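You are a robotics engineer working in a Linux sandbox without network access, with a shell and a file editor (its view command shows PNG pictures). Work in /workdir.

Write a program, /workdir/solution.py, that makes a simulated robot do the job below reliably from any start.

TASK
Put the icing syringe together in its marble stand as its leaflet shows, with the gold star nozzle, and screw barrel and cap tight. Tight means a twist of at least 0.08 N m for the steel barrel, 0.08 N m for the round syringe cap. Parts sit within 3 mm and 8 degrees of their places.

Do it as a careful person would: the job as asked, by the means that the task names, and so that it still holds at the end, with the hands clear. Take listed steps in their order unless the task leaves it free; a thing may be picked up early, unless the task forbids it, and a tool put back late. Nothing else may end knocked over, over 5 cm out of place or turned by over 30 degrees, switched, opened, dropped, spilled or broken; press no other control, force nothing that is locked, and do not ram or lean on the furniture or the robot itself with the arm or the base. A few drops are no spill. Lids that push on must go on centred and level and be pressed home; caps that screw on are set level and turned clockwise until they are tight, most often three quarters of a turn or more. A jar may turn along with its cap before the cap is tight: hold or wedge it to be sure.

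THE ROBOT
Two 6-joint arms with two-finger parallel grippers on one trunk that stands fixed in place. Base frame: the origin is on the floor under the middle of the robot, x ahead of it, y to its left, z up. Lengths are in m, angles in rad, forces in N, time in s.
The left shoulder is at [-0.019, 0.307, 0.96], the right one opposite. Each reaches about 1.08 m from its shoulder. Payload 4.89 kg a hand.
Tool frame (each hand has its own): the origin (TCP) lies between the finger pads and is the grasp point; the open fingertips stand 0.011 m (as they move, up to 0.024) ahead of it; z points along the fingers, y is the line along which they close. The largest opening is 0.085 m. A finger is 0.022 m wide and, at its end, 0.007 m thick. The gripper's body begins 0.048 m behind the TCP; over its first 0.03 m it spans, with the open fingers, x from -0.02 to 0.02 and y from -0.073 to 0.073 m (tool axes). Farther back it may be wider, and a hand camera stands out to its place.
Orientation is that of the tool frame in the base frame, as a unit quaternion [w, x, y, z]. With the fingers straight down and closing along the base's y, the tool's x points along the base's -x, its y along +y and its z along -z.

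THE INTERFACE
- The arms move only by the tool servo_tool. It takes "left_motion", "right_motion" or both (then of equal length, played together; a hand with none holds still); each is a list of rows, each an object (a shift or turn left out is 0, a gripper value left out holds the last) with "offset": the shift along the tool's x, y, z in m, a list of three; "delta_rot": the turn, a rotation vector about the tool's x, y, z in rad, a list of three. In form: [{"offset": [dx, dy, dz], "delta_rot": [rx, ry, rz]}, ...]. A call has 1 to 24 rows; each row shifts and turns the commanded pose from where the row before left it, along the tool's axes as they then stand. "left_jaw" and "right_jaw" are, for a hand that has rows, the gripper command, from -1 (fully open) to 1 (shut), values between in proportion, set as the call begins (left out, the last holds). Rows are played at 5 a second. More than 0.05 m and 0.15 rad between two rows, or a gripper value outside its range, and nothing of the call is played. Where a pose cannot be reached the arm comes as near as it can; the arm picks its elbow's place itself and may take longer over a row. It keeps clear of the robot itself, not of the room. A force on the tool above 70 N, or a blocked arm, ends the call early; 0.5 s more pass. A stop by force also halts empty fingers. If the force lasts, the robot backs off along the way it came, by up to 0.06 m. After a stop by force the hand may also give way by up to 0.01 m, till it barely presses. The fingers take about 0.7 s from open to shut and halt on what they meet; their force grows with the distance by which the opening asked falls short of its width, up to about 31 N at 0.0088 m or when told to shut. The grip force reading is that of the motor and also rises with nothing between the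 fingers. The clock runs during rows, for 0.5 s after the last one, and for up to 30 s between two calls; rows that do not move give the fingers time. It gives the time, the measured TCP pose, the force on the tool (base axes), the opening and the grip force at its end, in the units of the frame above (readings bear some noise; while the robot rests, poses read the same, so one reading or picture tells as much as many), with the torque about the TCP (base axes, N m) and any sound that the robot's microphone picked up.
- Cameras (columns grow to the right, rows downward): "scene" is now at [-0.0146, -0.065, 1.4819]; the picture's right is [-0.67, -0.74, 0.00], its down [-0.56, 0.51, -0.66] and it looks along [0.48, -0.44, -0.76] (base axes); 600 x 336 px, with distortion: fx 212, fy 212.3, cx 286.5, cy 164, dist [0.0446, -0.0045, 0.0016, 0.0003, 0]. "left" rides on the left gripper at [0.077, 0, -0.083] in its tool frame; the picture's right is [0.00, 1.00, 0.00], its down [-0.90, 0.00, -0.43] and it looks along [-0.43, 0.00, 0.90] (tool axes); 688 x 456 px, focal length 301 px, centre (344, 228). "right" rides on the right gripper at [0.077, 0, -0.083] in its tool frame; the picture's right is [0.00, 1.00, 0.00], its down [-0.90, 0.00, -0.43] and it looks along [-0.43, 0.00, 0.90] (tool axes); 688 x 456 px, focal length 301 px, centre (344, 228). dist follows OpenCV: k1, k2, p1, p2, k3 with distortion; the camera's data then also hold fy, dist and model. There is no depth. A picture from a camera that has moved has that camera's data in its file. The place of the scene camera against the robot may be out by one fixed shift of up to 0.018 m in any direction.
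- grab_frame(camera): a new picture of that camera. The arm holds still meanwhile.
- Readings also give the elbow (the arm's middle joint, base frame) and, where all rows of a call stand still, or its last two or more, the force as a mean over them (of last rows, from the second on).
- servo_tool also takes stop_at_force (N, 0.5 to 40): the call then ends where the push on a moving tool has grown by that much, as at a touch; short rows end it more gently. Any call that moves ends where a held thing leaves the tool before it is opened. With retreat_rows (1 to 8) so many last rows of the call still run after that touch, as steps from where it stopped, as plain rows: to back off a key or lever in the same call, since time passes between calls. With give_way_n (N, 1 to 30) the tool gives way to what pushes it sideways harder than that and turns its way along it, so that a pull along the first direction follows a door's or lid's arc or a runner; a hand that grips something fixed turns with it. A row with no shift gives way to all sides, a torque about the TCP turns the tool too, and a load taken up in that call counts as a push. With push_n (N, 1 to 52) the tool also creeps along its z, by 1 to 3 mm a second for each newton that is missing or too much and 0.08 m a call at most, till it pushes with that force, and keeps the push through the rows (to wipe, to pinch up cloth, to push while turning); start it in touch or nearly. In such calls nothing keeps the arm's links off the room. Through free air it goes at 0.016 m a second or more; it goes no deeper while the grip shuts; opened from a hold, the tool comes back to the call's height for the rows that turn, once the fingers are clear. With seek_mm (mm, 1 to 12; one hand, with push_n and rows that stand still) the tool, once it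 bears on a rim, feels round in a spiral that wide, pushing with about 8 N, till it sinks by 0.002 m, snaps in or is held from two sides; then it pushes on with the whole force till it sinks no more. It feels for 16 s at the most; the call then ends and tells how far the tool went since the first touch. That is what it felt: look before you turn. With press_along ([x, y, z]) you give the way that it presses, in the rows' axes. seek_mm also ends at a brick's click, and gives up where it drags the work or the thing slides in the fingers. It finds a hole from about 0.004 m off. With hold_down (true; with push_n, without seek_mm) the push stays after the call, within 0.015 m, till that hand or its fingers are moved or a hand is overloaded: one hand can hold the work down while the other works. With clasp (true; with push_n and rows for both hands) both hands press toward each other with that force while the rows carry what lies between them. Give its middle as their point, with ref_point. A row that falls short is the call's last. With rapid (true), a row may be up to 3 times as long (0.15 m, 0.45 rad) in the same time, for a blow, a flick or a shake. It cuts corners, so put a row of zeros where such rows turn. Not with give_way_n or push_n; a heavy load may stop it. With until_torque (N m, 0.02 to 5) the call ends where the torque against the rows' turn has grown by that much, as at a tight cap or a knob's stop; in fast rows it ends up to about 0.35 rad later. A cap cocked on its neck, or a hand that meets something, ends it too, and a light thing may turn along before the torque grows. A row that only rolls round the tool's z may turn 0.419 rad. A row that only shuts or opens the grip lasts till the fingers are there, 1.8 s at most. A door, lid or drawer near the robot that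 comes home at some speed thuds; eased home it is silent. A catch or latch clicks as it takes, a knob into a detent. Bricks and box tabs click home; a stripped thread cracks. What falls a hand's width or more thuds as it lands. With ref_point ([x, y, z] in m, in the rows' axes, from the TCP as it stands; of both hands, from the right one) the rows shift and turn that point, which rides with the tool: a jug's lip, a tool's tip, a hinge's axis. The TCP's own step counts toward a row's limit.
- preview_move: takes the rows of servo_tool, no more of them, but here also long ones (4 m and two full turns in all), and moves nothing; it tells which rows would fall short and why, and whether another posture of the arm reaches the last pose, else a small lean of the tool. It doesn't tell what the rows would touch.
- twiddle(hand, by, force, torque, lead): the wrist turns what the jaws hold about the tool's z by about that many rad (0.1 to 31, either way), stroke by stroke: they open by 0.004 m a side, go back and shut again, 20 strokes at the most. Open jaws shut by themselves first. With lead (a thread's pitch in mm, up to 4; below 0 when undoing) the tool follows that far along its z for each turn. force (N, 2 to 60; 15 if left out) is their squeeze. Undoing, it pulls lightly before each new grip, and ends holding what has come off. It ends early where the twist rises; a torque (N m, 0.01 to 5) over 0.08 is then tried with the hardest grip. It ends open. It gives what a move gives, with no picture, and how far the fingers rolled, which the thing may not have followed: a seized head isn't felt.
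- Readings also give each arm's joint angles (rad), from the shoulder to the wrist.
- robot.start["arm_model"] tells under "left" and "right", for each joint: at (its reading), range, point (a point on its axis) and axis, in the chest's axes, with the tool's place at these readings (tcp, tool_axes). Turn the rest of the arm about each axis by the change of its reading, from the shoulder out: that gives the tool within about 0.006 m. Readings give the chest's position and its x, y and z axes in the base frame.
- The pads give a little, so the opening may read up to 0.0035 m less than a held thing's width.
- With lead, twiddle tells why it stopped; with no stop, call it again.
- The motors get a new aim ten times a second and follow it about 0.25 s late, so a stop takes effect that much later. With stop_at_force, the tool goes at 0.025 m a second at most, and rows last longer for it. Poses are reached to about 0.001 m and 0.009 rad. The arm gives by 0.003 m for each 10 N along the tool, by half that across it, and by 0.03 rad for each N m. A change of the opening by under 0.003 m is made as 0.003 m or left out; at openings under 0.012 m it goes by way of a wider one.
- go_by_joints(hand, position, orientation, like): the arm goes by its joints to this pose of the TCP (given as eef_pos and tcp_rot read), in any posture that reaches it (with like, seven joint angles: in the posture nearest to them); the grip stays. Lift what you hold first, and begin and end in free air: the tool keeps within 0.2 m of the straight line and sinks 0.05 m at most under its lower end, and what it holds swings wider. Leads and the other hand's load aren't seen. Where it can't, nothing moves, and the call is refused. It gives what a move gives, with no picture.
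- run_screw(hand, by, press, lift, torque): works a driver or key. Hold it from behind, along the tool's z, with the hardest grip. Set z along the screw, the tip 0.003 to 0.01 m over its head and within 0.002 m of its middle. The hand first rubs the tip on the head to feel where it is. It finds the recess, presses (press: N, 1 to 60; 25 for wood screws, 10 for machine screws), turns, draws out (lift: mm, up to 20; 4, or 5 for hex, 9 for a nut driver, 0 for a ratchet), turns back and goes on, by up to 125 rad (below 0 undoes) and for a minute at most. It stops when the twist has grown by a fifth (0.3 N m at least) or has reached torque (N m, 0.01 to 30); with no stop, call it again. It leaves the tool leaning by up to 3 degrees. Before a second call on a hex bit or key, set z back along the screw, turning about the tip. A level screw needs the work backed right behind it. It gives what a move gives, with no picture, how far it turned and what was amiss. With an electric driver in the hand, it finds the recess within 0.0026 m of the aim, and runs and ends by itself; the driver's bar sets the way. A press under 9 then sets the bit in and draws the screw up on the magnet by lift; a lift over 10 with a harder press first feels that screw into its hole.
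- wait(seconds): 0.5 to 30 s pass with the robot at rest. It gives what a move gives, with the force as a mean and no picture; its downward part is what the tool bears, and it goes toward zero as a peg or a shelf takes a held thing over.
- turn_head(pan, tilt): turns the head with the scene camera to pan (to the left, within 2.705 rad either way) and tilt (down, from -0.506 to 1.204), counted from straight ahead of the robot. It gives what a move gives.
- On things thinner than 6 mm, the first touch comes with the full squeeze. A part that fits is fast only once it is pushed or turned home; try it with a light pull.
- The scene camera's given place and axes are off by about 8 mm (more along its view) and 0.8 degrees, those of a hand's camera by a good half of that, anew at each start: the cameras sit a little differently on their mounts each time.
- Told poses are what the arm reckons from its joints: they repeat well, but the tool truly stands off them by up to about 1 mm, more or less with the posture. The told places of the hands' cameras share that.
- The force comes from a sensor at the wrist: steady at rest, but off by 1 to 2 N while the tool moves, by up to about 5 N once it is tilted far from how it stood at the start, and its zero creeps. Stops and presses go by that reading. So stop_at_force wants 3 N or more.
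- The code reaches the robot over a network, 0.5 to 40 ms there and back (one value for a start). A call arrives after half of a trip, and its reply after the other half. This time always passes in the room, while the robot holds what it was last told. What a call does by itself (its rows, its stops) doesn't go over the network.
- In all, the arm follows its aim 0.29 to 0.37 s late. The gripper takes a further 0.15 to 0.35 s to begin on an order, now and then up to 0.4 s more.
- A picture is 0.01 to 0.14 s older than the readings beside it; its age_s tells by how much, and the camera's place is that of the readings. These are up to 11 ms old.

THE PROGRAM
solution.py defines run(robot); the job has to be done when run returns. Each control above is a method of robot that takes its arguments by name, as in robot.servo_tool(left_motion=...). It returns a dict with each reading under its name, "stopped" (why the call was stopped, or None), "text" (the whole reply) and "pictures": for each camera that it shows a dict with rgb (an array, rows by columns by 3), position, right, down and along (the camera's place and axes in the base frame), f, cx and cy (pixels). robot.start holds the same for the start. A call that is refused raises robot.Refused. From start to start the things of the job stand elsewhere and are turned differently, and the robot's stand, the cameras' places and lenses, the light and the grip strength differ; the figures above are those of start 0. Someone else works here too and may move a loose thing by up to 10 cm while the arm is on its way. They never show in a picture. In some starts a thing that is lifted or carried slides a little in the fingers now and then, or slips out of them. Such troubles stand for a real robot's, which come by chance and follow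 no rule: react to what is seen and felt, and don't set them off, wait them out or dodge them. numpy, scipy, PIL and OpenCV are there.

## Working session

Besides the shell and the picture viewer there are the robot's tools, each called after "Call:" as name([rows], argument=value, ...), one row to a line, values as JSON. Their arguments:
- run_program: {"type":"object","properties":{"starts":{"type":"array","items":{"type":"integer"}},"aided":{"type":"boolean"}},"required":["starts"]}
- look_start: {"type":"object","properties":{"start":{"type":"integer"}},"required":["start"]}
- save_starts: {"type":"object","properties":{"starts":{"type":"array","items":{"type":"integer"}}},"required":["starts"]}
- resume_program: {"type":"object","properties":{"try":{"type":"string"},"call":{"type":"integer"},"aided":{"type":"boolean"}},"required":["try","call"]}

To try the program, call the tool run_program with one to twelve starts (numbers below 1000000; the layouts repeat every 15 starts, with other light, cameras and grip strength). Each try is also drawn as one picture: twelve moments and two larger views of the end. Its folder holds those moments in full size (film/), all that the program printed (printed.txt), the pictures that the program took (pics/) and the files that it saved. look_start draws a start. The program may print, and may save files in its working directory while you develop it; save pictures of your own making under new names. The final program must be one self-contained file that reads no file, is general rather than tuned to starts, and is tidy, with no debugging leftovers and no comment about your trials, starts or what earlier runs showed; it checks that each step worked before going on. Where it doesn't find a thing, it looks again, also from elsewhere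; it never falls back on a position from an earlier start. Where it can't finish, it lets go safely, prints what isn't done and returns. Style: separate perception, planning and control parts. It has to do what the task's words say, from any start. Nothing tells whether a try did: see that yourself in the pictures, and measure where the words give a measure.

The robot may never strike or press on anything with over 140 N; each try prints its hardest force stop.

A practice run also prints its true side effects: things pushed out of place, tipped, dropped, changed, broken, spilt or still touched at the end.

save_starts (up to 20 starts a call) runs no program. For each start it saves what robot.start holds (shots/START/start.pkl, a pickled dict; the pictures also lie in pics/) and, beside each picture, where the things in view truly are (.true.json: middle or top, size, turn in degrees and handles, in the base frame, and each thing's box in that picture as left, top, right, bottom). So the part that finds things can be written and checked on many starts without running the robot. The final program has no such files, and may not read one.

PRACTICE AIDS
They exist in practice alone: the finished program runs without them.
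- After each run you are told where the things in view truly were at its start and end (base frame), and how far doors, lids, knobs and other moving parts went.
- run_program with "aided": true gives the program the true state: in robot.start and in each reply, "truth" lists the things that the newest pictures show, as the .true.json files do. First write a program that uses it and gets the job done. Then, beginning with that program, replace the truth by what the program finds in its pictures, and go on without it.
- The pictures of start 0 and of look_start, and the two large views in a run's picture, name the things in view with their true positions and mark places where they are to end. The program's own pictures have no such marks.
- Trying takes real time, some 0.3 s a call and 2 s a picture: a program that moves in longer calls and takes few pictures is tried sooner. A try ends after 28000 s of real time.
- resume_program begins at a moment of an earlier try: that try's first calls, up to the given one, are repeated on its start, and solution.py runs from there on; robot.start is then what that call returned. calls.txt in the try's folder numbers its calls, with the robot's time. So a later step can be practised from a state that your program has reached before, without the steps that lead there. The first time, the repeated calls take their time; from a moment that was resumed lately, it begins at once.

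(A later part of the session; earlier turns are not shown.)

```bash
cd /workdir && cat src/00*.py 2>/dev/null; cat src/10_geometry.py src/15_shapes.py src/20_camera.py
```

```text
"""Assembles the icing syringe in its marble stand, in the order of the leaflet:
collar, star nozzle, barrel (screwed tight), plunger, cap (screwed tight).

The file has five parts: geometry, perception, planning, control and the job itself.
Units are m, rad, N and s; frames are 4x4 matrices in the robot's base frame.
"""
import itertools
from dataclasses import dataclass, field, replace
from functools import cached_property, lru_cache

import cv2
import numpy as np
from scipy import ndimage
from scipy.optimize import least_squares
from scipy.spatial import ConvexHull
from scipy.spatial.transform import Rotation

# ======================================================================================
# GEOMETRY: frames, the arms, the gripper and the parts
# ======================================================================================

TABLE_Z = 0.74
UP = np.array([0.0, 0.0, 1.0])
FINGERS_DOWN = np.diag([-1.0, 1.0, -1.0])
FULL_GAP = 0.085


def unit(v):
    v = np.asarray(v, float)
    return v / np.maximum(np.linalg.norm(v, axis=-1, keepdims=True), 1e-12)


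def wrap(angle, period=2 * np.pi):
    return (angle + period / 2) % period - period / 2


def heading(angle):
    return np.stack([np.cos(angle), np.sin(angle), np.zeros_like(angle)], -1)


def frame(position=(0, 0, 0), rotation=np.eye(3)):
    """Builds one frame, or a stack of them."""
    position, rotation = np.asarray(position, float), np.asarray(rotation, float)
    out = np.zeros(np.broadcast_shapes(position.shape[:-1], rotation.shape[:-2]) + (4, 4))
    out[..., :3, :3], out[..., :3, 3], out[..., 3, 3] = rotation, position, 1.0
    return out


def invert(frames):
    back = np.swapaxes(frames[..., :3, :3], -1, -2)
    return frame(-np.einsum("...ij,...j->...i", back, frames[..., :3, 3]), back)


def carry(frames, points):
    """Points given in each of the frames, as seen from outside."""
    return points @ np.swapaxes(frames[..., :3, :3], -1, -2) + frames[..., None, :3, 3]


def turn(vector):
    vector = np.asarray(vector, float)
    return Rotation.from_rotvec(vector.reshape(-1, 3)).as_matrix().reshape(vector.shape + (3,))


def yawed(angle):
    return turn(np.multiply.outer(angle, UP))


def facing(along):
    """Axes whose z points this way, for one direction or a stack of them."""
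    right = unit(np.cross(along, [1, 0, 0.01]))
    return np.stack([right, np.cross(unit(along), right), unit(along)], -1)


def shifted(frames, shift):
    out = frames.copy()
    out[..., :3, 3] += shift
    return out


def difference(a, b):
    """Distance and angle between two frames."""
    return (np.linalg.norm(a[:3, 3] - b[:3, 3]),
            Rotation.from_matrix(a[:3, :3].T @ b[:3, :3]).magnitude())


def tool_rotation(yaw, roll=0.0, pitch=0.0):
    """Fingers down with the camera looking toward yaw; pitch leans the fingers that way."""
    angles = np.stack(np.broadcast_arrays(yaw, roll, np.negative(pitch)), -1)
    matrices = Rotation.from_euler("ZXY", angles.reshape(-1, 3)).as_matrix()
    return matrices.reshape(angles.shape + (3,)) @ FINGERS_DOWN


def tool_angles(rotation):
    return Rotation.from_matrix(rotation @ FINGERS_DOWN).as_euler("ZXY") * [1, 1, -1]


class Kinematics:
    """Closed-form inverse kinematics of one arm, elbow up, from the robot's own model."""

    def __init__(self, start, side):
        model = start["arm_model"][side]
        point, axis = np.array(model["point"]), np.array(model["axis"])
        self.base = point[0] + start["chest position"]
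        self.sign = axis[0][2]
        across = axis[1]
        in_plane = lambda v: np.linalg.norm(v - across * (v @ across))
        self.upper = in_plane(point[3] - point[1])
        self.fore = in_plane(point[4] - point[3])
        self.offset = (point[5] - point[0]) @ across
        self.wrist = abs((point[6] - point[5]) @ axis[5])
        self.hand = abs((np.array(model["tcp"]) - point[5]) @ axis[6])
        self.limits = np.array(model["range"])[[0, 1, 3, 4, 5, 6]]
        self.limits += [[0.1, -0.1], [0.1, -0.1], [0.3, -0.17], [0.1, -0.1], [0, 0], [0.1, -0.1]]
        self.limits[4] = 0.35, np.pi - 0.35

    def solve(self, tools):
        """Joint angles, whether they are allowed, and the links' end points."""
        along, back = tools[..., :3, 2], -tools[..., :3, 0]
        wrist = tools[..., :3, 3] - self.hand * along
        reach = wrist - self.base
        radius = np.maximum(np.hypot(reach[..., 0], reach[..., 1]), abs(self.offset) + 1e-3)
        swing = np.arctan2(reach[..., 1], reach[..., 0]) - np.arcsin(self.offset / radius)
        out, across = heading(swing), heading(swing + np.pi / 2)
        link = unit(np.cross(along, across))
        dot = lambda a, b: np.sum(a * b, -1)
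        far, high = dot(reach - self.wrist * link, out), (reach - self.wrist * link)[..., 2]
        cosine = (far ** 2 + high ** 2 - self.upper ** 2 - self.fore ** 2) / (2 * self.upper * self.fore)
        elbow = np.arccos(np.clip(cosine, -1, 1))
        lift = np.arctan2(far, high) - np.arctan2(self.fore * np.sin(elbow),
                                                  self.upper + self.fore * np.cos(elbow))
        joints = np.stack([
            self.sign * swing, lift, elbow,
            lift + elbow + np.arctan2(link[..., 2], dot(link, out)),
            np.arccos(np.clip(self.sign * dot(along, across), -1, 1)),
            self.sign * np.arctan2(dot(np.cross(link, back), along), dot(link, back))], -1)
        allowed = np.all((joints >= self.limits[:, 0]) & (joints <= self.limits[:, 1]), -1)
        elbow_at = self.base + self.upper * (np.sin(lift)[..., None] * out + np.cos(lift)[..., None] * UP)
        knee = wrist - self.wrist * link
        return joints, allowed, np.stack([elbow_at, knee - self.offset * across, knee, wrist], -2)

    def coordinates(self, tool):
        """Position, yaw, roll and pitch, with the yaw counted as the last joint winds."""
        joints = self.solve(tool)[0]
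        yaw, roll, pitch = tool_angles(tool[:3, :3])
        wound = self.sign * (joints[0] - joints[5])
        return np.array([*tool[:3, 3], wound + wrap(yaw - wound), roll, pitch])

    def path(self, tools, step=0.012, angle_step=0.07):
        """Closely spaced frames through the given ones."""
        knots = [self.coordinates(tool) for tool in tools]
        rows = [knots[0][None]]
        for a, b in zip(knots, knots[1:]):
            count = int(np.ceil(max(np.linalg.norm(b[:3] - a[:3]) / step,
                                    np.abs(b[3:] - a[3:]).sum() / angle_step, 1)))
            rows.append(np.linspace(a, b, count + 1)[1:])
        rows = np.concatenate(rows)
        return frame(rows[:, :3], tool_rotation(*rows[:, 3:].T))


def tip_reach(gap):
    """How far the fingertips stand ahead of the TCP at this opening."""
    return np.interp(gap, [0, 0.017, 0.029, 0.042, 0.053, 0.0685, 0.085],
                     [0.024, 0.0244, 0.0238, 0.0223, 0.0203, 0.0168, 0.011])


PAD_BOXES, FINGER_BOXES = (0, 1, 4, 5), (0, 1, 2, 4, 5, 6)


def gripper_boxes(gap):
    """The hand as boxes in the tool frame, each given by its lowest and highest corner."""
    tip, half = tip_reach(gap), gap / 2
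    finger = np.array([[[-0.011, half, tip - 0.038], [0.011, half + 0.007, tip]],
                       [[-0.011, half, tip - 0.038], [0.011, half + 0.014, tip - 0.007]],
                       [[-0.014, half, -0.05], [0.014, half + 0.022, tip - 0.030]],
                       [[-0.02, min(half, 0.02), -0.09], [0.02, half + 0.033, tip - 0.050]]])
    body = [[[-0.02, -0.04, -0.105], [0.02, 0.04, -0.048]],
            [[-0.04, -0.04, -0.14], [0.04, 0.04, -0.085]],
            [[-0.058, -0.02, -0.125], [-0.03, 0.02, -0.085]],
            [[0.04, -0.018, -0.12], [0.102, 0.018, -0.083]]]
    return np.concatenate([finger, np.sort(finger * [1, -1, 1], axis=1), body])


def box_faces(boxes):
    """The six sides of each box, as quadrilaterals that face outward."""
    picks = np.array(list(itertools.product((0, 1), repeat=3)))
    corners = boxes[:, picks, [0, 1, 2]]
    sides = [[0, 1, 3, 2], [4, 6, 7, 5], [0, 4, 5, 1], [2, 3, 7, 6], [0, 2, 6, 4], [1, 5, 7, 3]]
    return corners[:, sides].reshape(-1, 4, 3)


def face_normals(faces):
    return unit(np.cross(faces[:, 2] - faces[:, 0], faces[:, 3] - faces[:, 1]))


TABLE, PINK, GOLD, GREY = range(4)
SPOKES = np.radians(np.arange(0, 360, 10))
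ROUND = np.ones(len(SPOKES))
HEXAGON = 1 / np.cos(SPOKES % (np.pi / 3) - np.pi / 6)
SLAB = 1 / np.maximum(np.abs(np.cos(SPOKES)) / 1.2, np.abs(np.sin(SPOKES)))


@dataclass(frozen=True)
class Grip:
    """The pads close on a point of a part's axis, at this height, where the part has this width.

    The fingertips reach past that point by depth; it lies aside of the pads' middle line.
    For taking and leaving, the fingers open by spare more than the width. They close across the
    axis, turned about it by spin from the part's flats, or else along it (endwise).
    """
    height: float
    width: float
    depth: float
    aside: float = 0.0
    spare: float = 0.016
    spin: float = 0.0
    endwise: bool = False

    @property
    def opening(self):
        return self.width + self.spare


def corner_grips(height, width, depth, aside):
    """Grips with either corner of the pads, for a leaning hand close over the table."""
    return [Grip(height, width, depth, way * aside, 0.01) for way in (1, -1)]


@dataclass(eq=False)
class Part:
    """A part as a mesh round its z axis, with its foot at the origin as it sits in the syringe.

    profile: a closed loop of (half width, height, outline, material of the next band), in mm.
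    rests: its tilt, in degrees, for each way in which it can lie on a flat top.
    topples: for tilts at which it may be let go, the rest into which it then settles.
    grips: the ways to hold it, the best one first.
    seat: height of its foot over the table once it has been set in place.
    fall: how far it may be left to slide into its seat.
    thread: how far it sinks from there as it is screwed tight, held by turning_grip.
    """
    name: str
    profile: list
    rests: list
    topples: dict = field(default_factory=dict)
    grips: list = field(default_factory=list)
    seat: float = 0.0
    fall: float = 0.0
    thread: float = 0.0
    turning_grip: Grip = None
    spin_period: float = 0.0

    def __post_init__(self):
        rings, materials = [], []
        for (r, z, outline, material), (r2, z2, outline2, _) in zip(
                self.profile, self.profile[1:] + self.profile[:1]):
            for share in np.arange(0, 1, 1 / max(np.ceil(abs(z2 - z) / 12), 1)):
                radii = (1 - share) * r * outline + share * r2 * outline2
                rings.append(radii[:, None] * heading(SPOKES) + (z + share * (z2 - z)) * UP)
                materials.append(material)
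        mesh = np.array(rings) / 1000
        beside, above = np.roll(mesh, -1, 1), np.roll(mesh, -1, 0)
        self.faces = np.stack([mesh, beside, np.roll(beside, -1, 0), above], 2).reshape(-1, 4, 3)
        self.materials = np.repeat(materials, len(SPOKES))
        self.normals, self.centres = face_normals(self.faces), self.faces.mean(1)
        self.areas = np.linalg.norm(np.cross(self.faces[:, 2] - self.faces[:, 0],
                                             self.faces[:, 3] - self.faces[:, 1]), axis=1) / 2
        self.edges = np.concatenate([self.faces[:, [0, 1]], self.faces[:, [0, 3]]])
        index = np.arange(len(self.faces)).reshape(-1, len(SPOKES))
        self.sides = np.stack([np.tile(index.ravel(), 2),
                               np.append(np.roll(index, 1, 0), np.roll(index, 1, 1))], 1)
        self.creases = np.prod(self.normals[self.sides], 1).sum(1) < 0.8
        self.breadths = np.linalg.norm(self.faces[:, 3] - self.faces[:, 0], axis=1)[self.sides].max(1)
        self.hull = ConvexHull(mesh.reshape(-1, 3)).equations
        self.length = mesh[..., 2].max()
        self.radius = np.hypot(mesh[..., 0], mesh[..., 1]).max()

    def resting(self, tilt, middle, yaw=0.0, support=TABLE_Z):
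        """Its frame when it touches the support at this tilt, with its middle over the given point."""
        rotation = yawed(yaw) @ turn([np.radians(tilt), 0, 0])
        position = np.asarray(middle[:2]) - rotation[:2, 2] * self.length / 2
        return frame([*position, support - np.min(self.faces @ rotation[2])], rotation)

    def middle(self, pose):
        return pose[..., :3, 3] + pose[..., :3, 2] * self.length / 2


STAND = Part("stand",
             [(16, 0, ROUND, GREY), (50, 0, SLAB, GREY), (50, 50, SLAB, GREY),
              (29.25, 50, HEXAGON, GREY), (26.75, 47.5, HEXAGON, GREY),
              (26.75, 36, HEXAGON, GREY), (16, 36, ROUND, GREY)],
             rests=[0], spin_period=np.pi)
COLLAR = Part("collar",
              [(12.5, 0, ROUND, PINK), (26, 0, HEXAGON, PINK), (26, 28, HEXAGON, PINK),
               (23.3, 28, ROUND, PINK), (22.5, 26, ROUND, PINK), (22.5, 4, ROUND, PINK),
               (12.5, 4, ROUND, PINK)],
              rests=[0, 90, 180], topples={45: 0, 60: 0, 90: 90},
              grips=[Grip(0.02, 0.052, 0.006), Grip(0.014, 0.052, 0.008), Grip(0.008, 0.052, 0.006),
                     Grip(0.014, 0.052, 0.001, spare=0.008), Grip(0.014, 0.028, -0.006, spare=0.01, endwise=True),
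                     Grip(0.014, 0.059, 0.006, spare=0.01, spin=np.pi / 6)],
              seat=0.036, fall=0.007, spin_period=np.pi / 3)
NOZZLE = Part("star nozzle",
              [(0.5, 0, ROUND, GOLD), (5, 0, ROUND, GOLD), (10.7, 24, ROUND, GOLD),
               (14.3, 27.5, ROUND, GOLD), (14.8, 39, ROUND, GOLD), (13, 39, ROUND, GOLD)],
              rests=[0, 71, 180], topples={90: 71, 105: 71},
              grips=[Grip(0.033, 0.0295, 0.007), Grip(0.033, 0.0295, 0.004),
                     Grip(0.032, 0.0295, 0.004, spare=0.008), *corner_grips(0.032, 0.0295, 0.0035, 0.0075),
                     Grip(0.014, 0.019, 0.003, spare=0.012)],
              seat=0.012, fall=0.036)
THREADED_END = [(19.4, 0), (20.3, 0)] + [(21.9 - 1.3 * (n % 2), 2.7 + 1.5 * n) for n in range(7)]
BARREL = Part("barrel",
              [(r, z, ROUND, GREY) for r, z in THREADED_END]
              + [(r, 105 - z, ROUND, GREY) for r, z in reversed(THREADED_END)],
              rests=[0, 90],
              grips=[Grip(0.055, 0.044, 0.013), Grip(0.068, 0.044, 0.013), Grip(0.088, 0.044, 0.018),
                     *(Grip(height, 0.044, 0.009, spare=0.008) for height in (0.055, 0.08, 0.025))],
              seat=0.045, thread=0.0047, turning_grip=Grip(0.088, 0.044, 0.018))
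PLUNGER = Part("plunger",
               [(0.5, 0, ROUND, GREY), (18.3, 0, ROUND, GREY), (18.7, 10, ROUND, GREY),
                (4.5, 10, ROUND, GREY), (4.5, 118, ROUND, PINK), (7.8, 118, ROUND, PINK),
                (7.8, 134, ROUND, PINK), (5.2, 138, ROUND, PINK), (0.5, 138, ROUND, PINK)],
               rests=[0, 95],
               grips=[Grip(0.128, 0.0155, 0.014), *(Grip(height, 0.009, 0.006) for height in (0.05, 0.075)),
                      Grip(0.127, 0.0155, 0.005, spare=0.01), Grip(0.005, 0.01, -0.007, spare=0.01, endwise=True)],
               seat=0.051)
CAP = Part("cap",
           [(22.7, 0, ROUND, PINK), (27, 0, ROUND, PINK), (27, 16, ROUND, PINK),
            (25.3, 19, ROUND, PINK), (9, 19, ROUND, PINK), (9.2, 15, ROUND, PINK),
            (22.7, 15, ROUND, PINK)],
           rests=[0, 90, 180], topples={45: 0, 60: 0},
           grips=[Grip(0.01, 0.053, 0.007), Grip(0.012, 0.053, 0.004), Grip(0.009, 0.053, 0.006, spare=0.008),
                  *corner_grips(0.008, 0.053, 0.005, 0.005), Grip(0.0095, 0.019, -0.006, spare=0.01, endwise=True)],
           seat=0.136, thread=0.0045, turning_grip=Grip(0.01, 0.053, 0.007))
ASSEMBLY = [COLLAR, NOZZLE, BARREL, PLUNGER, CAP]


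# ======================================================================================
# PERCEPTION: pictures, the hand camera's true mount, the parts and the clutter
# ======================================================================================

MOUNT_SPREAD = np.array([0.004, 0.004, 0.008, 0.008, 0.008, 0.008])


def ramp(value, zero, one):
    return np.clip((value - zero) / (one - zero), 0, 1)


def sample(image, pixels):
    """The image's values at pixels given as a table of any two dimensions."""
    return cv2.remap(image, np.float32(pixels), None, cv2.INTER_LINEAR, borderMode=cv2.BORDER_REPLICATE)


@dataclass
class Camera:
    """What is learnt about a hand camera: its mount's error and how the table looks to it."""
    error: np.ndarray = field(default_factory=lambda: np.zeros(6))
    table_colour: np.ndarray = None


def nudge(change):
    return frame(change[:3], turn(change[3:]))


class View:
    """One picture of a hand camera, with the hand's state when it was taken."""

    def __init__(self, picture, camera, tool, gap):
        self.picture, self.rgb, self.camera, self.tool, self.gap = picture, picture["rgb"], camera, tool, gap
        axes = np.column_stack([unit(picture[name]) for name in ("right", "down", "along")])
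        self.told = frame(picture["position"], axes)
        self.focal = picture["f"]
        self.centre = np.array([picture["cx"], picture["cy"]]) - 0.5
        self.lens = np.array([[self.focal, 0, self.centre[0]], [0, self.focal, self.centre[1]], [0, 0, 1]])
        self.shades = np.log(cv2.GaussianBlur(np.float32(self.rgb), (0, 0), 0.7) + 8)
        self.chroma = self.shades[..., [0, 2]] - self.shades[..., [1]]

    @property
    def pose(self):
        return self.told @ nudge(self.camera.error)

    @cached_property
    def materials(self):
        """How much each pixel looks like table, pink, gold and grey, judged against the table."""
        red, blue = np.moveaxis(self.chroma - self.camera.table_colour, -1, 0)
        red = red + 0.1 * ramp(np.exp(self.shades[..., 0]), 240, 258)  # what overexposure cuts off
        magenta, cool = red + 0.6 * blue, blue - 0.6 * red
        plain = ramp(cool, -0.28, -0.16)
        return np.float32(np.stack([
            ramp(np.abs(magenta), 0.085, 0.045) * plain * ramp(cool, 0.3, 0.2),
            ramp(magenta, 0.24, 0.42) * ramp(blue, -0.02, 0.1) * ramp(red, 1.2, 0.95),
            ramp(blue + 0.3 * np.minimum(red, 0.4), -0.15, -0.36),
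            ramp(magenta, 0.04, 0.09) * ramp(magenta, 0.36, 0.26) * plain], -1))

    @cached_property
    def clear(self):
        """One where the hand is out of the way, and zero on the picture's border."""
        mask = np.float32(~self.hand_mask(2))
        mask[:2] = mask[-2:] = mask[:, :2] = mask[:, -2:] = 0
        return mask

    def pixels(self, local):
        return self.centre + self.focal * local[..., :2] / np.maximum(local[..., 2:], 1e-3)

    def project(self, points):
        pose = self.pose
        return self.pixels((points - pose[:3, 3]) @ pose[:3, :3])

    def rays(self, pixels):
        return np.concatenate([(pixels - self.centre) / self.focal, np.ones_like(pixels[..., :1])], -1)

    def flatten(self, image, grid, height):
        """The image as cast on the level plane at this height, on the cells of the grid."""
        pose = self.pose
        plane = np.column_stack([[0, grid.step, 0], [grid.step, 0, 0], [*grid.corner, height] - pose[:3, 3]])
        warp = self.lens @ pose[:3, :3].T @ plane
        cells = np.arange(grid.size)
        ahead = warp[2, 0] * cells + warp[2, 1] * cells[:, None] + warp[2, 2] > 0.02
        flat = cv2.warpPerspective(image, warp, (grid.size,) * 2, flags=cv2.INTER_LINEAR | cv2.WARP_INVERSE_MAP)
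        flat[~ahead] = 0
        return flat

    def cover(self, faces, margin=0):
        """Mask of the pixels that the faces hide."""
        mask = np.zeros(self.rgb.shape[:2], np.uint8)
        for corners in np.clip(self.project(np.reshape(faces, (-1, 4, 3))), -4000, 4000):
            cv2.fillConvexPoly(mask, np.round(corners).astype(np.int32), 1)
        return cv2.dilate(mask, np.ones((2 * margin + 1,) * 2, np.uint8)) > 0

    def hand_mask(self, margin):
        boxes = gripper_boxes(self.gap)[:-3]
        boxes[..., 2] = np.maximum(boxes[..., 2], -0.085)
        return self.cover(carry(self.tool, box_faces(boxes)), margin)


def reading_offset(views):
    """The steady level shift between the tool's readings and the places told for its camera."""
    tools = np.array([view.tool for view in views])
    gaps = np.array([view.told[:3, 3] for view in views]) - tools[:, :3, 3]
    terms = np.concatenate([tools[:, :3, :3], np.tile(np.eye(3, 2), (len(views), 1, 1))], 2)
    return np.append(np.linalg.lstsq(terms.reshape(-1, 5), gaps.ravel(), rcond=None)[0][3:], 0)


def match_features(views):
    """Pairs of rays, each with the numbers of its two views, that show the same spot."""
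    rays, descriptors = [], []
    for view in views:
        keys, found = cv2.SIFT_create(1500, contrastThreshold=0.015).detectAndCompute(
            cv2.cvtColor(view.rgb, cv2.COLOR_RGB2GRAY), np.uint8(~view.hand_mask(10)))
        rays.append(view.rays(np.array([key.pt for key in keys]) - 0.25))
        descriptors.append(np.sqrt(found / found.sum(1, keepdims=True)))
    numbers, pairs = [], []
    for i, j in itertools.combinations(range(len(views)), 2):
        if difference(views[i].told, views[j].told)[0] < 0.04:
            continue
        distance = 1 - descriptors[i] @ descriptors[j].T
        nearest, two = distance.argmin(1), np.partition(distance, 1, 1)
        good = (two[:, 0] < 0.64 * two[:, 1]) & (distance.argmin(0)[nearest] == np.arange(len(nearest)))
        numbers += [(i, j)] * good.sum()
        pairs.append(np.stack([rays[i][good], rays[j][nearest[good]]], 1))
    return np.array(numbers), np.concatenate(pairs)


class Features:
    """Spots that were recognised in two views each."""

    def __init__(self, views):
        self.views = views
        self.numbers, self.pairs = match_features(views)

    def lines(self, error):
        poses = (np.array([view.told for view in self.views]) @ nudge(error))[self.numbers]
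        return poses[..., :3, 3], np.einsum("nkij,nkj->nki", poses[..., :3, :3], self.pairs)

    def misses(self, error):
        """By how many pixels the two rays to each spot pass each other."""
        origins, rays = self.lines(error)
        normals = np.cross(unit(origins[:, 1] - origins[:, 0])[:, None], rays)
        return self.views[0].focal * np.sum(normals[:, 0] * rays[:, 1], 1) / np.linalg.norm(normals, axis=(1, 2))

    def mount_error(self):
        """The error of the camera's mount with which the rays meet best."""
        best = np.zeros(6)
        for gate in (12, 3, 1.5):
            near = np.abs(self.misses(best)) < gate
            best = least_squares(lambda error: np.append(self.misses(error)[near], error / MOUNT_SPREAD),
                                 best, loss="cauchy", f_scale=gate / 4, x_scale=MOUNT_SPREAD).x
        return best

    def points(self):
        error = self.views[0].camera.error
        origins, rays = self.lines(error)
        rays = unit(rays)
        normal = np.cross(rays[:, 0], rays[:, 1])
        sine = np.maximum(np.linalg.norm(normal, axis=1), 1e-6)
        depth = np.sum(np.cross(origins[:, 1] - origins[:, 0], rays[:, 1]) * normal, 1) / sine ** 2
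        sound = (np.abs(self.misses(error)) < 1.5) & (sine > 0.15) & (depth > 0.05)
        return (origins[:, 0] + depth[:, None] * rays[:, 0])[sound]


@dataclass
class Grid:
    """Square cells over the work area."""
    corner: np.ndarray
    step: float
    size: int

    @classmethod
    def around(cls, centre, width, step):
        return cls(np.asarray(centre[:2]) - width / 2, step, round(width / step))

    @cached_property
    def points(self):
        return self.corner + self.step * np.moveaxis(np.indices((self.size,) * 2), 0, -1)

    def cells(self, points):
        return np.clip(np.round((points[..., :2] - self.corner) / self.step).astype(int), 0, self.size - 1)

    def at(self, values, points):
        cells = self.cells(points)
        return values[cells[..., 0], cells[..., 1]]


def learn_table_colour(views, centre):
    """The commonest pale colour round this point of the table is the table's own."""
    grid = Grid.around(centre, 0.5, 0.01)
    colours = np.concatenate([view.flatten(view.chroma, grid, TABLE_Z)[
        view.flatten(view.clear, grid, TABLE_Z) > 0.99] for view in views])
    colours = colours[np.all(np.abs(colours - [0, -0.15]) < [0.25, 0.3], 1)]
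    colours = colours[::len(colours) // 2000 + 1]
    counts = np.sum(np.linalg.norm(colours[:, None] - colours, axis=-1) < 0.04, 1)
    common = colours[counts > 0.5 * counts.max()]
    colour = common[np.argmin(common @ [1, 0.6])]
    for _ in range(5):
        colour = np.median(colours[np.linalg.norm(colours - colour, axis=1) < 0.06], 0)
    views[0].camera.table_colour = colour
```

```bash
cd /workdir && cat src/40_planning.py
```

```text
# ======================================================================================
# PLANNING: free space, paths, viewpoints and grasps
# ======================================================================================

APPROACH = 0.07
LEANS = np.radians(np.arange(-180, 180, 15))


def backed(tools, distance):
    return shifted(tools, -distance * tools[..., :3, 2])


@lru_cache
def hand_points(gap):
    """Points on the hand, with the room that each needs beside it and under it."""
    rows = []
    for number, (low, high) in enumerate(gripper_boxes(gap)):
        pad = number in PAD_BOXES
        counts = np.ceil((high - low) / (0.0115 if pad else 0.02)).astype(int)
        lattice = np.indices(counts + 1).reshape(3, -1).T
        lattice = lattice[np.any((lattice == 0) | (lattice == counts), 1)]
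        room = (0.001, 0.0015) if pad else (0.005, 0.006)
        rows.append(np.column_stack([low + (high - low) * lattice / counts, np.tile(room, (len(lattice), 1))]))
    return np.concatenate(rows)


def load_points(part, in_hand):
    points = carry(in_hand, part.faces[::3, 0])
    return np.column_stack([points, np.full((len(points), 2), 0.003)])


class Terrain:
    """What stands on the table, as a height for each cell."""
    LAYER = 0.004

    def __init__(self, grid, clutter, sightings):
        self.grid = Grid(grid.corner, grid.step / 2, grid.size * 2)
        self.heights = np.float32(grid.at(clutter, self.grid.points))
        for sighting in sightings:
            faces = carry(sighting.pose, sighting.part.faces)
            drawn = np.zeros_like(self.heights)
            for face in faces[np.argsort(faces[..., 2].max(1))]:
                cv2.fillConvexPoly(drawn, np.int32(self.grid.cells(face)[:, ::-1]), face[:, 2].max())
            self.heights = np.maximum(self.heights, drawn)
        levels = np.arange(TABLE_Z + self.LAYER, self.heights.max() + 2 * self.LAYER, self.LAYER)
        self.distances = self.grid.step * np.minimum(
            [cv2.distanceTransform(np.uint8(self.heights < level), cv2.DIST_L2, 5) - 0.5 for level in levels], 100)

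    def room(self, points, beside, under):
        """How much nearer things could be to each point, sideways; negative where they touch."""
        i, j = np.moveaxis(self.grid.cells(points), -1, 0)
        lowest = points[..., 2] - under
        layers = np.clip(((lowest - TABLE_Z) / self.LAYER).astype(int), 0, len(self.distances) - 1)
        return np.where(lowest < self.heights[i, j], -1, self.distances[layers, i, j] - beside)

    def clearance(self, kinematics, tools, points):
        """The least room round the arm and the given points of the hand, at each tool frame."""
        joints, allowed, links = kinematics.solve(tools)
        chain = np.concatenate([links, backed(tools, 0.18)[:, None, :3, 3]], 1)
        arm = np.concatenate([chain[:, :-1] + share * np.diff(chain, axis=1) for share in (0.25, 0.5, 0.75, 1)], 1)
        allowed &= np.linalg.norm((chain[:, 1:] - kinematics.base)[..., :2], axis=-1).min(1) > 0.24
        least = np.where(allowed, self.room(arm, 0.06, 0.06).min(1), -1)
        free = least >= 0
        least[free] = np.minimum(least[free], self.room(carry(tools[free], points[:, :3]), *points[:, 3:].T).min(1))
        return least


def routes(kinematics, terrain, start, goal, points, air):
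    """Free ways between two tool frames, as lists of corners; the lowest ways come first."""
    def is_free(corners, drop, room):
        path = kinematics.path(corners)
        smooth = np.abs(np.diff(kinematics.solve(path)[0], axis=0)).max() < 0.35
        return smooth and terrain.clearance(kinematics, path[1:], points + [0, 0, 0, 0, drop]).min() >= room

    def raised(tool, level, inward):
        return shifted(tool, max(level - tool[2, 3], 0) * UP + inward * unit((kinematics.base - tool[:3, 3]) * [1, 1, 0]))

    def upright(tool):
        return frame(tool[:3, 3], tool_rotation(tool_angles(tool[:3, :3])[0]))

    for caution in (1, 0.4):
        for rise, inward, level_hand in itertools.product(
                (0, 0.015, 0.03, 0.05, 0.075, 0.1, 0.13, 0.17, 0.22, 0.28), (0, 0.06, 0.13, -0.08), (False, True)):
            first, last = (raised(tool, min(start[2, 3], goal[2, 3]) + rise, inward) for tool in (start, goal))
            middle = [first, upright(first), upright(last), last] if level_hand else [first, last]
            if is_free(middle, caution * air, caution * 0.015) and is_free([start, *middle, goal], 0, 0):
                yield [*middle, goal]


def awkwardness(kinematics, tools):
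    """A cost for leaning hands, a stretched arm and a wrist near its limits."""
    joints = kinematics.solve(tools)[0]
    lean = np.arccos(np.clip(-tools[..., 2, 2], -1, 1))
    return (0.5 * lean + 0.5 * lean ** 2 + 2 * np.abs(tools[..., 2, 1]) + ramp(joints[..., 2], 0.65, 0.3)
            + ramp(np.abs(joints[..., 4] - np.pi / 2), 0.8, 1.2) + 0.03 * (joints[..., 5] - joints[..., 0]) ** 2)


def viewpoints(kinematics, terrain, mount, gap, target, directions, distances):
    """Free tool frames from which the camera sees the target well, the handiest first."""
    directions = unit(np.reshape(directions, (-1, 3)))
    rolls = np.radians(np.arange(0, 360, 20))
    direction, distance, roll = (axis.ravel() for axis in np.meshgrid(np.arange(len(directions)), distances, rolls))
    along = -directions[direction]
    aimed = facing(along) @ yawed(roll) @ turn([-0.15, 0, 0])
    tools = frame(target - distance[:, None] * along, aimed) @ invert(mount)
    sight = target - np.linspace(0.05, 0.15, 11)[:, None] * along[:, None]
    room = terrain.clearance(kinematics, tools, hand_points(gap) + [0, 0, 0, 0, 0.02])
    good = (room > 0.015) & (terrain.room(sight, 0.012, 0).min(1) > 0)
    cost = awkwardness(kinematics, tools) + 10 * distance + 0.1 * direction
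    return tools[good][np.argsort(cost[good])]


@lru_cache
def grasp_frames(part, grip):
    """Tool frames in the part's frame by lean and spin, and at which leans the part fits into the hand."""
    spins = grip.spin + np.arange(0, 2 * np.pi - 0.01, part.spin_period or np.radians(15))
    rolls = grip.endwise * np.copysign(np.pi / 2, LEANS)
    frames = frame(grip.height * UP, tool_rotation(spins, rolls[:, None], LEANS[:, None]))
    frames = frames @ frame([grip.aside, 0, grip.depth - tip_reach(grip.width)])
    points = carry(invert(frames[:, 0]), part.faces[:, 0])[..., None, :]
    boxes = gripper_boxes(grip.width)
    margins = np.where(np.isin(np.arange(len(boxes)), FINGER_BOXES), -0.002, 0.003)[:, None]
    inside = np.all((points > boxes[:, 0] - margins) & (points < boxes[:, 1] + margins), -1)
    repeated = grip.endwise & (np.abs(LEANS + 0.1) > spins[1] - spins[0])  # Endwise, a lean is only a spin.
    return frames, ~inside.any((-1, -2)) & ~repeated


def grip_options(arms, terrain, part, grip, pose, fall, rise):
    """Costs by arm, lean and spin, and the tool's frames, for one grip on the part at a pose."""
    frames, fits = grasp_frames(part, grip)
    tools, shut, opened = pose @ frames, hand_points(grip.width), hand_points(grip.opening)
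    tips = carry(tools, np.concatenate([points[points[:, 2] > 0.01, :3] for points in (shut, opened)]))
    lift = np.maximum(terrain.grid.at(terrain.heights, tips) + 0.002 - tips[..., 2], 0).max(-1)
    possible = fits[:, None] & (tools[..., 2, 2] < 0.01) & (lift <= fall + 0.0004)
    tools = shifted(tools, lift[..., None] * UP)
    costs = np.full((len(arms), *possible.shape), np.inf)
    for cost, arm in zip(costs, arms):
        room = np.where(possible, np.inf, -1)
        for moved, points in ((tools, opened), (backed(tools, APPROACH), opened),
                              (shifted(tools, rise * UP), shut), (backed(tools, APPROACH / 2), opened)):
            free = room > 0.001
            room[free] = np.minimum(room[free], terrain.clearance(arm.kinematics, moved[free], points))
        free = room > 0.001
        cost[free] = awkwardness(arm.kinematics, tools[free]) + 1.5 * ramp(room[free], 0.02, 0) ** 2 + 30 * lift[free]
    return costs + 0.3 * part.grips.index(grip), tools


def grasp_options(arms, terrain, part, pose, fall=0.0, rise=0.03):
    """Costs by arm, grip, lean and spin, and the tool's frames, for taking or leaving the part at a pose.

    The part may be held up to fall above the pose, and must be free to go straight up by rise.
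    """
    if not part.spin_period:
        pose = pose @ frame(rotation=yawed(-np.arctan2(pose[2, 0], pose[2, 1] + 1e-3)))
    costs, tools = zip(*(grip_options(arms, terrain, part, grip, pose, fall, rise) for grip in part.grips))
    return np.stack(costs, 1), np.array(tools)


@dataclass
class Transfer:
    """One carry: the arm and its grip, the tool's frames at both ends, and where the part is left.

    There it is either in its seat (final), at rest on the table, or left to topple.
    """
    arm: object
    grip: Grip
    take: np.ndarray
    leave: np.ndarray
    target: np.ndarray
    final: bool = False
    topples: bool = False


def open_table(terrain, bare):
    """For each cell, the distance to the nearest thing or to the table's edge."""
    return np.minimum(terrain.distances[1], terrain.grid.step * ndimage.distance_transform_edt(bare))


def spare_poses(terrain, bare, part, around):
    """Ways to leave the part on free table for a change of grip: its pose then, and once it is at rest."""
    grid, room, spots = terrain.grid, open_table(terrain, bare), []
    merit = np.minimum(room, 0.09) - 0.15 * np.linalg.norm(grid.points - around[:2], axis=-1)
    for _ in range(3):
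        spots.append(grid.points[np.unravel_index(merit.argmax(), merit.shape)])
        merit[np.linalg.norm(grid.points - spots[-1], axis=-1) < 0.1] = -1
    steady = [tilt for tilt in part.rests if part is not NOZZLE or tilt > 0]
    for spot, tilt in itertools.product(spots, {*steady, *part.topples}):
        for yaw in np.arange(0, 2 * np.pi, np.pi / 4) if tilt % 180 else [0.0]:
            pose = part.resting(tilt, spot, yaw)
            if tilt in part.topples:  # A hexagon held by its flats comes down on a corner.
                pose = pose @ frame(rotation=yawed(part.spin_period / 3))
                pose[2, 3] += TABLE_Z - carry(pose, part.faces[:, 0])[:, 2].min()
            if grid.at(room, carry(pose, part.centres)).min() > 0.02:
                yield pose, part.resting(part.topples[tilt], spot, yaw) if tilt in part.topples else pose


def transfers(arms, terrain, bare, part, source, seat, rise):
    """First carries that bring the part nearer to its seat, the best first.

    If no one grip suits both ends, the part is laid down on the way, up to three times.
    """
    def ranked(ends, **kind):
        totals = np.array([take_costs[..., None] + costs[..., None, :] + value for _, costs, _, value, _ in ends])
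        for choice in zip(*np.unravel_index(np.argsort(totals, None)[:60:3], totals.shape)):
            if np.isfinite(totals[choice]):
                end, arm, grip, lean, first, last = choice
                pose, _, tools, _, topples = ends[end]
                yield Transfer(arms[arm], part.grips[grip], take_tools[grip, lean, first], tools[grip, lean, last],
                               pose, topples=topples, **kind)

    take_costs, take_tools = grasp_options(arms, terrain, part, source)
    if np.isinf(take_costs).all():
        return
    seat_costs, seat_tools = grasp_options(arms, terrain, part, seat, part.fall, rise)
    yield from ranked([(seat, seat_costs, seat_tools, 0.0, False)], final=True)
    stops, onward = [], seat_costs.min(-1)
    for pose, rest in spare_poses(terrain, bare, part, (part.middle(seat) + arms[0].kinematics.base * 0.4) / 1.4):
        costs, tools = grasp_options(arms, terrain, part, pose)
        stops.append((pose, costs, tools, costs if rest is pose else grasp_options(arms, terrain, part, rest)[0],
                      rest is not pose))
    for _ in range(3 if stops else 0):
        ends = [(pose, costs, tools, np.min(retake.min(-1) + onward), topples)
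                for pose, costs, tools, retake, topples in stops]
        yield from ranked(ends)
        onward = np.min([costs.min(-1) + value for _, costs, _, value, _ in ends], 0)


def shoves(arm, terrain, around, bare, sighting):
    """Pushes with the shut fingers after which a hemmed-in part can be gripped, the best first.

    Each is given by the tool's frames at its start and end. Unlike terrain, around includes the part.
    """
    part, pose, found = sighting.part, sighting.pose, []
    grasp_cost = lambda shift: grasp_options([arm], terrain, part, shifted(pose, shift))[0].min()
    core, lengths = carry(pose @ frame(part.length / 2 * UP), 0.75 * (part.centres[::3] - part.length / 2 * UP)), np.arange(0.02, 0.121, 0.02)
    inland = ndimage.binary_erosion(ndimage.binary_fill_holes(bare | (terrain.heights > TABLE_Z)), iterations=6)
    hand, present = hand_points(0.0), min(grasp_cost(0.0), 10.0)
    for swerve in np.radians(np.arange(0, 360, 15)):
        angle = np.arctan2(pose[1, 2], pose[0, 2]) + swerve
        way = heading(angle)
        moved = core + np.arange(0.005, lengths[-1] + 0.001, 0.005)[:, None, None] * way
        free = np.logical_and.accumulate((terrain.room(moved, 0, -0.004).min(1) > -1)
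                                         & terrain.grid.at(inland, moved).all(1))[3::4]
        cost, length = min(((grasp_cost(length * way) + 5 * length, length) for length in lengths[free]),
                           default=(np.inf, 0))
        if cost > present - 0.3:
            continue
        cost += 2 * np.abs(np.sin(swerve)) * np.sin(sighting.tilt)  # It rolls or swings round if pushed across.
        for drop, aside, yaw, pitch in itertools.product(
                (0.7, 0.2), (0, 0.006, -0.006), angle + np.arange(4) * np.pi / 2, (0, 0.35, -0.35)):
            tips = [*sighting.middle[:2], core[:, 2].max() - drop * np.ptp(core[:, 2])] + aside * np.cross(UP, way)
            starts = backed(frame(tips - np.arange(0.02, 0.1, 0.003)[:, None] * way, tool_rotation(yaw, 0, pitch)),
                            tip_reach(0.0))
            for start in starts[around.clearance(arm.kinematics, starts, hand) > 0.001][:1]:
                path = shifted(np.array([start] * 8), np.linspace(0, length + 0.004, 8)[:, None] * way)
                if terrain.clearance(arm.kinematics, np.concatenate([path, backed(path, APPROACH)]), hand).min() > 0:
                    found.append((cost + awkwardness(arm.kinematics, start) - drop + 50 * abs(aside), start, path[-1]))
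    return [shove[1:] for shove in sorted(found, key=lambda shove: shove[0])]
```

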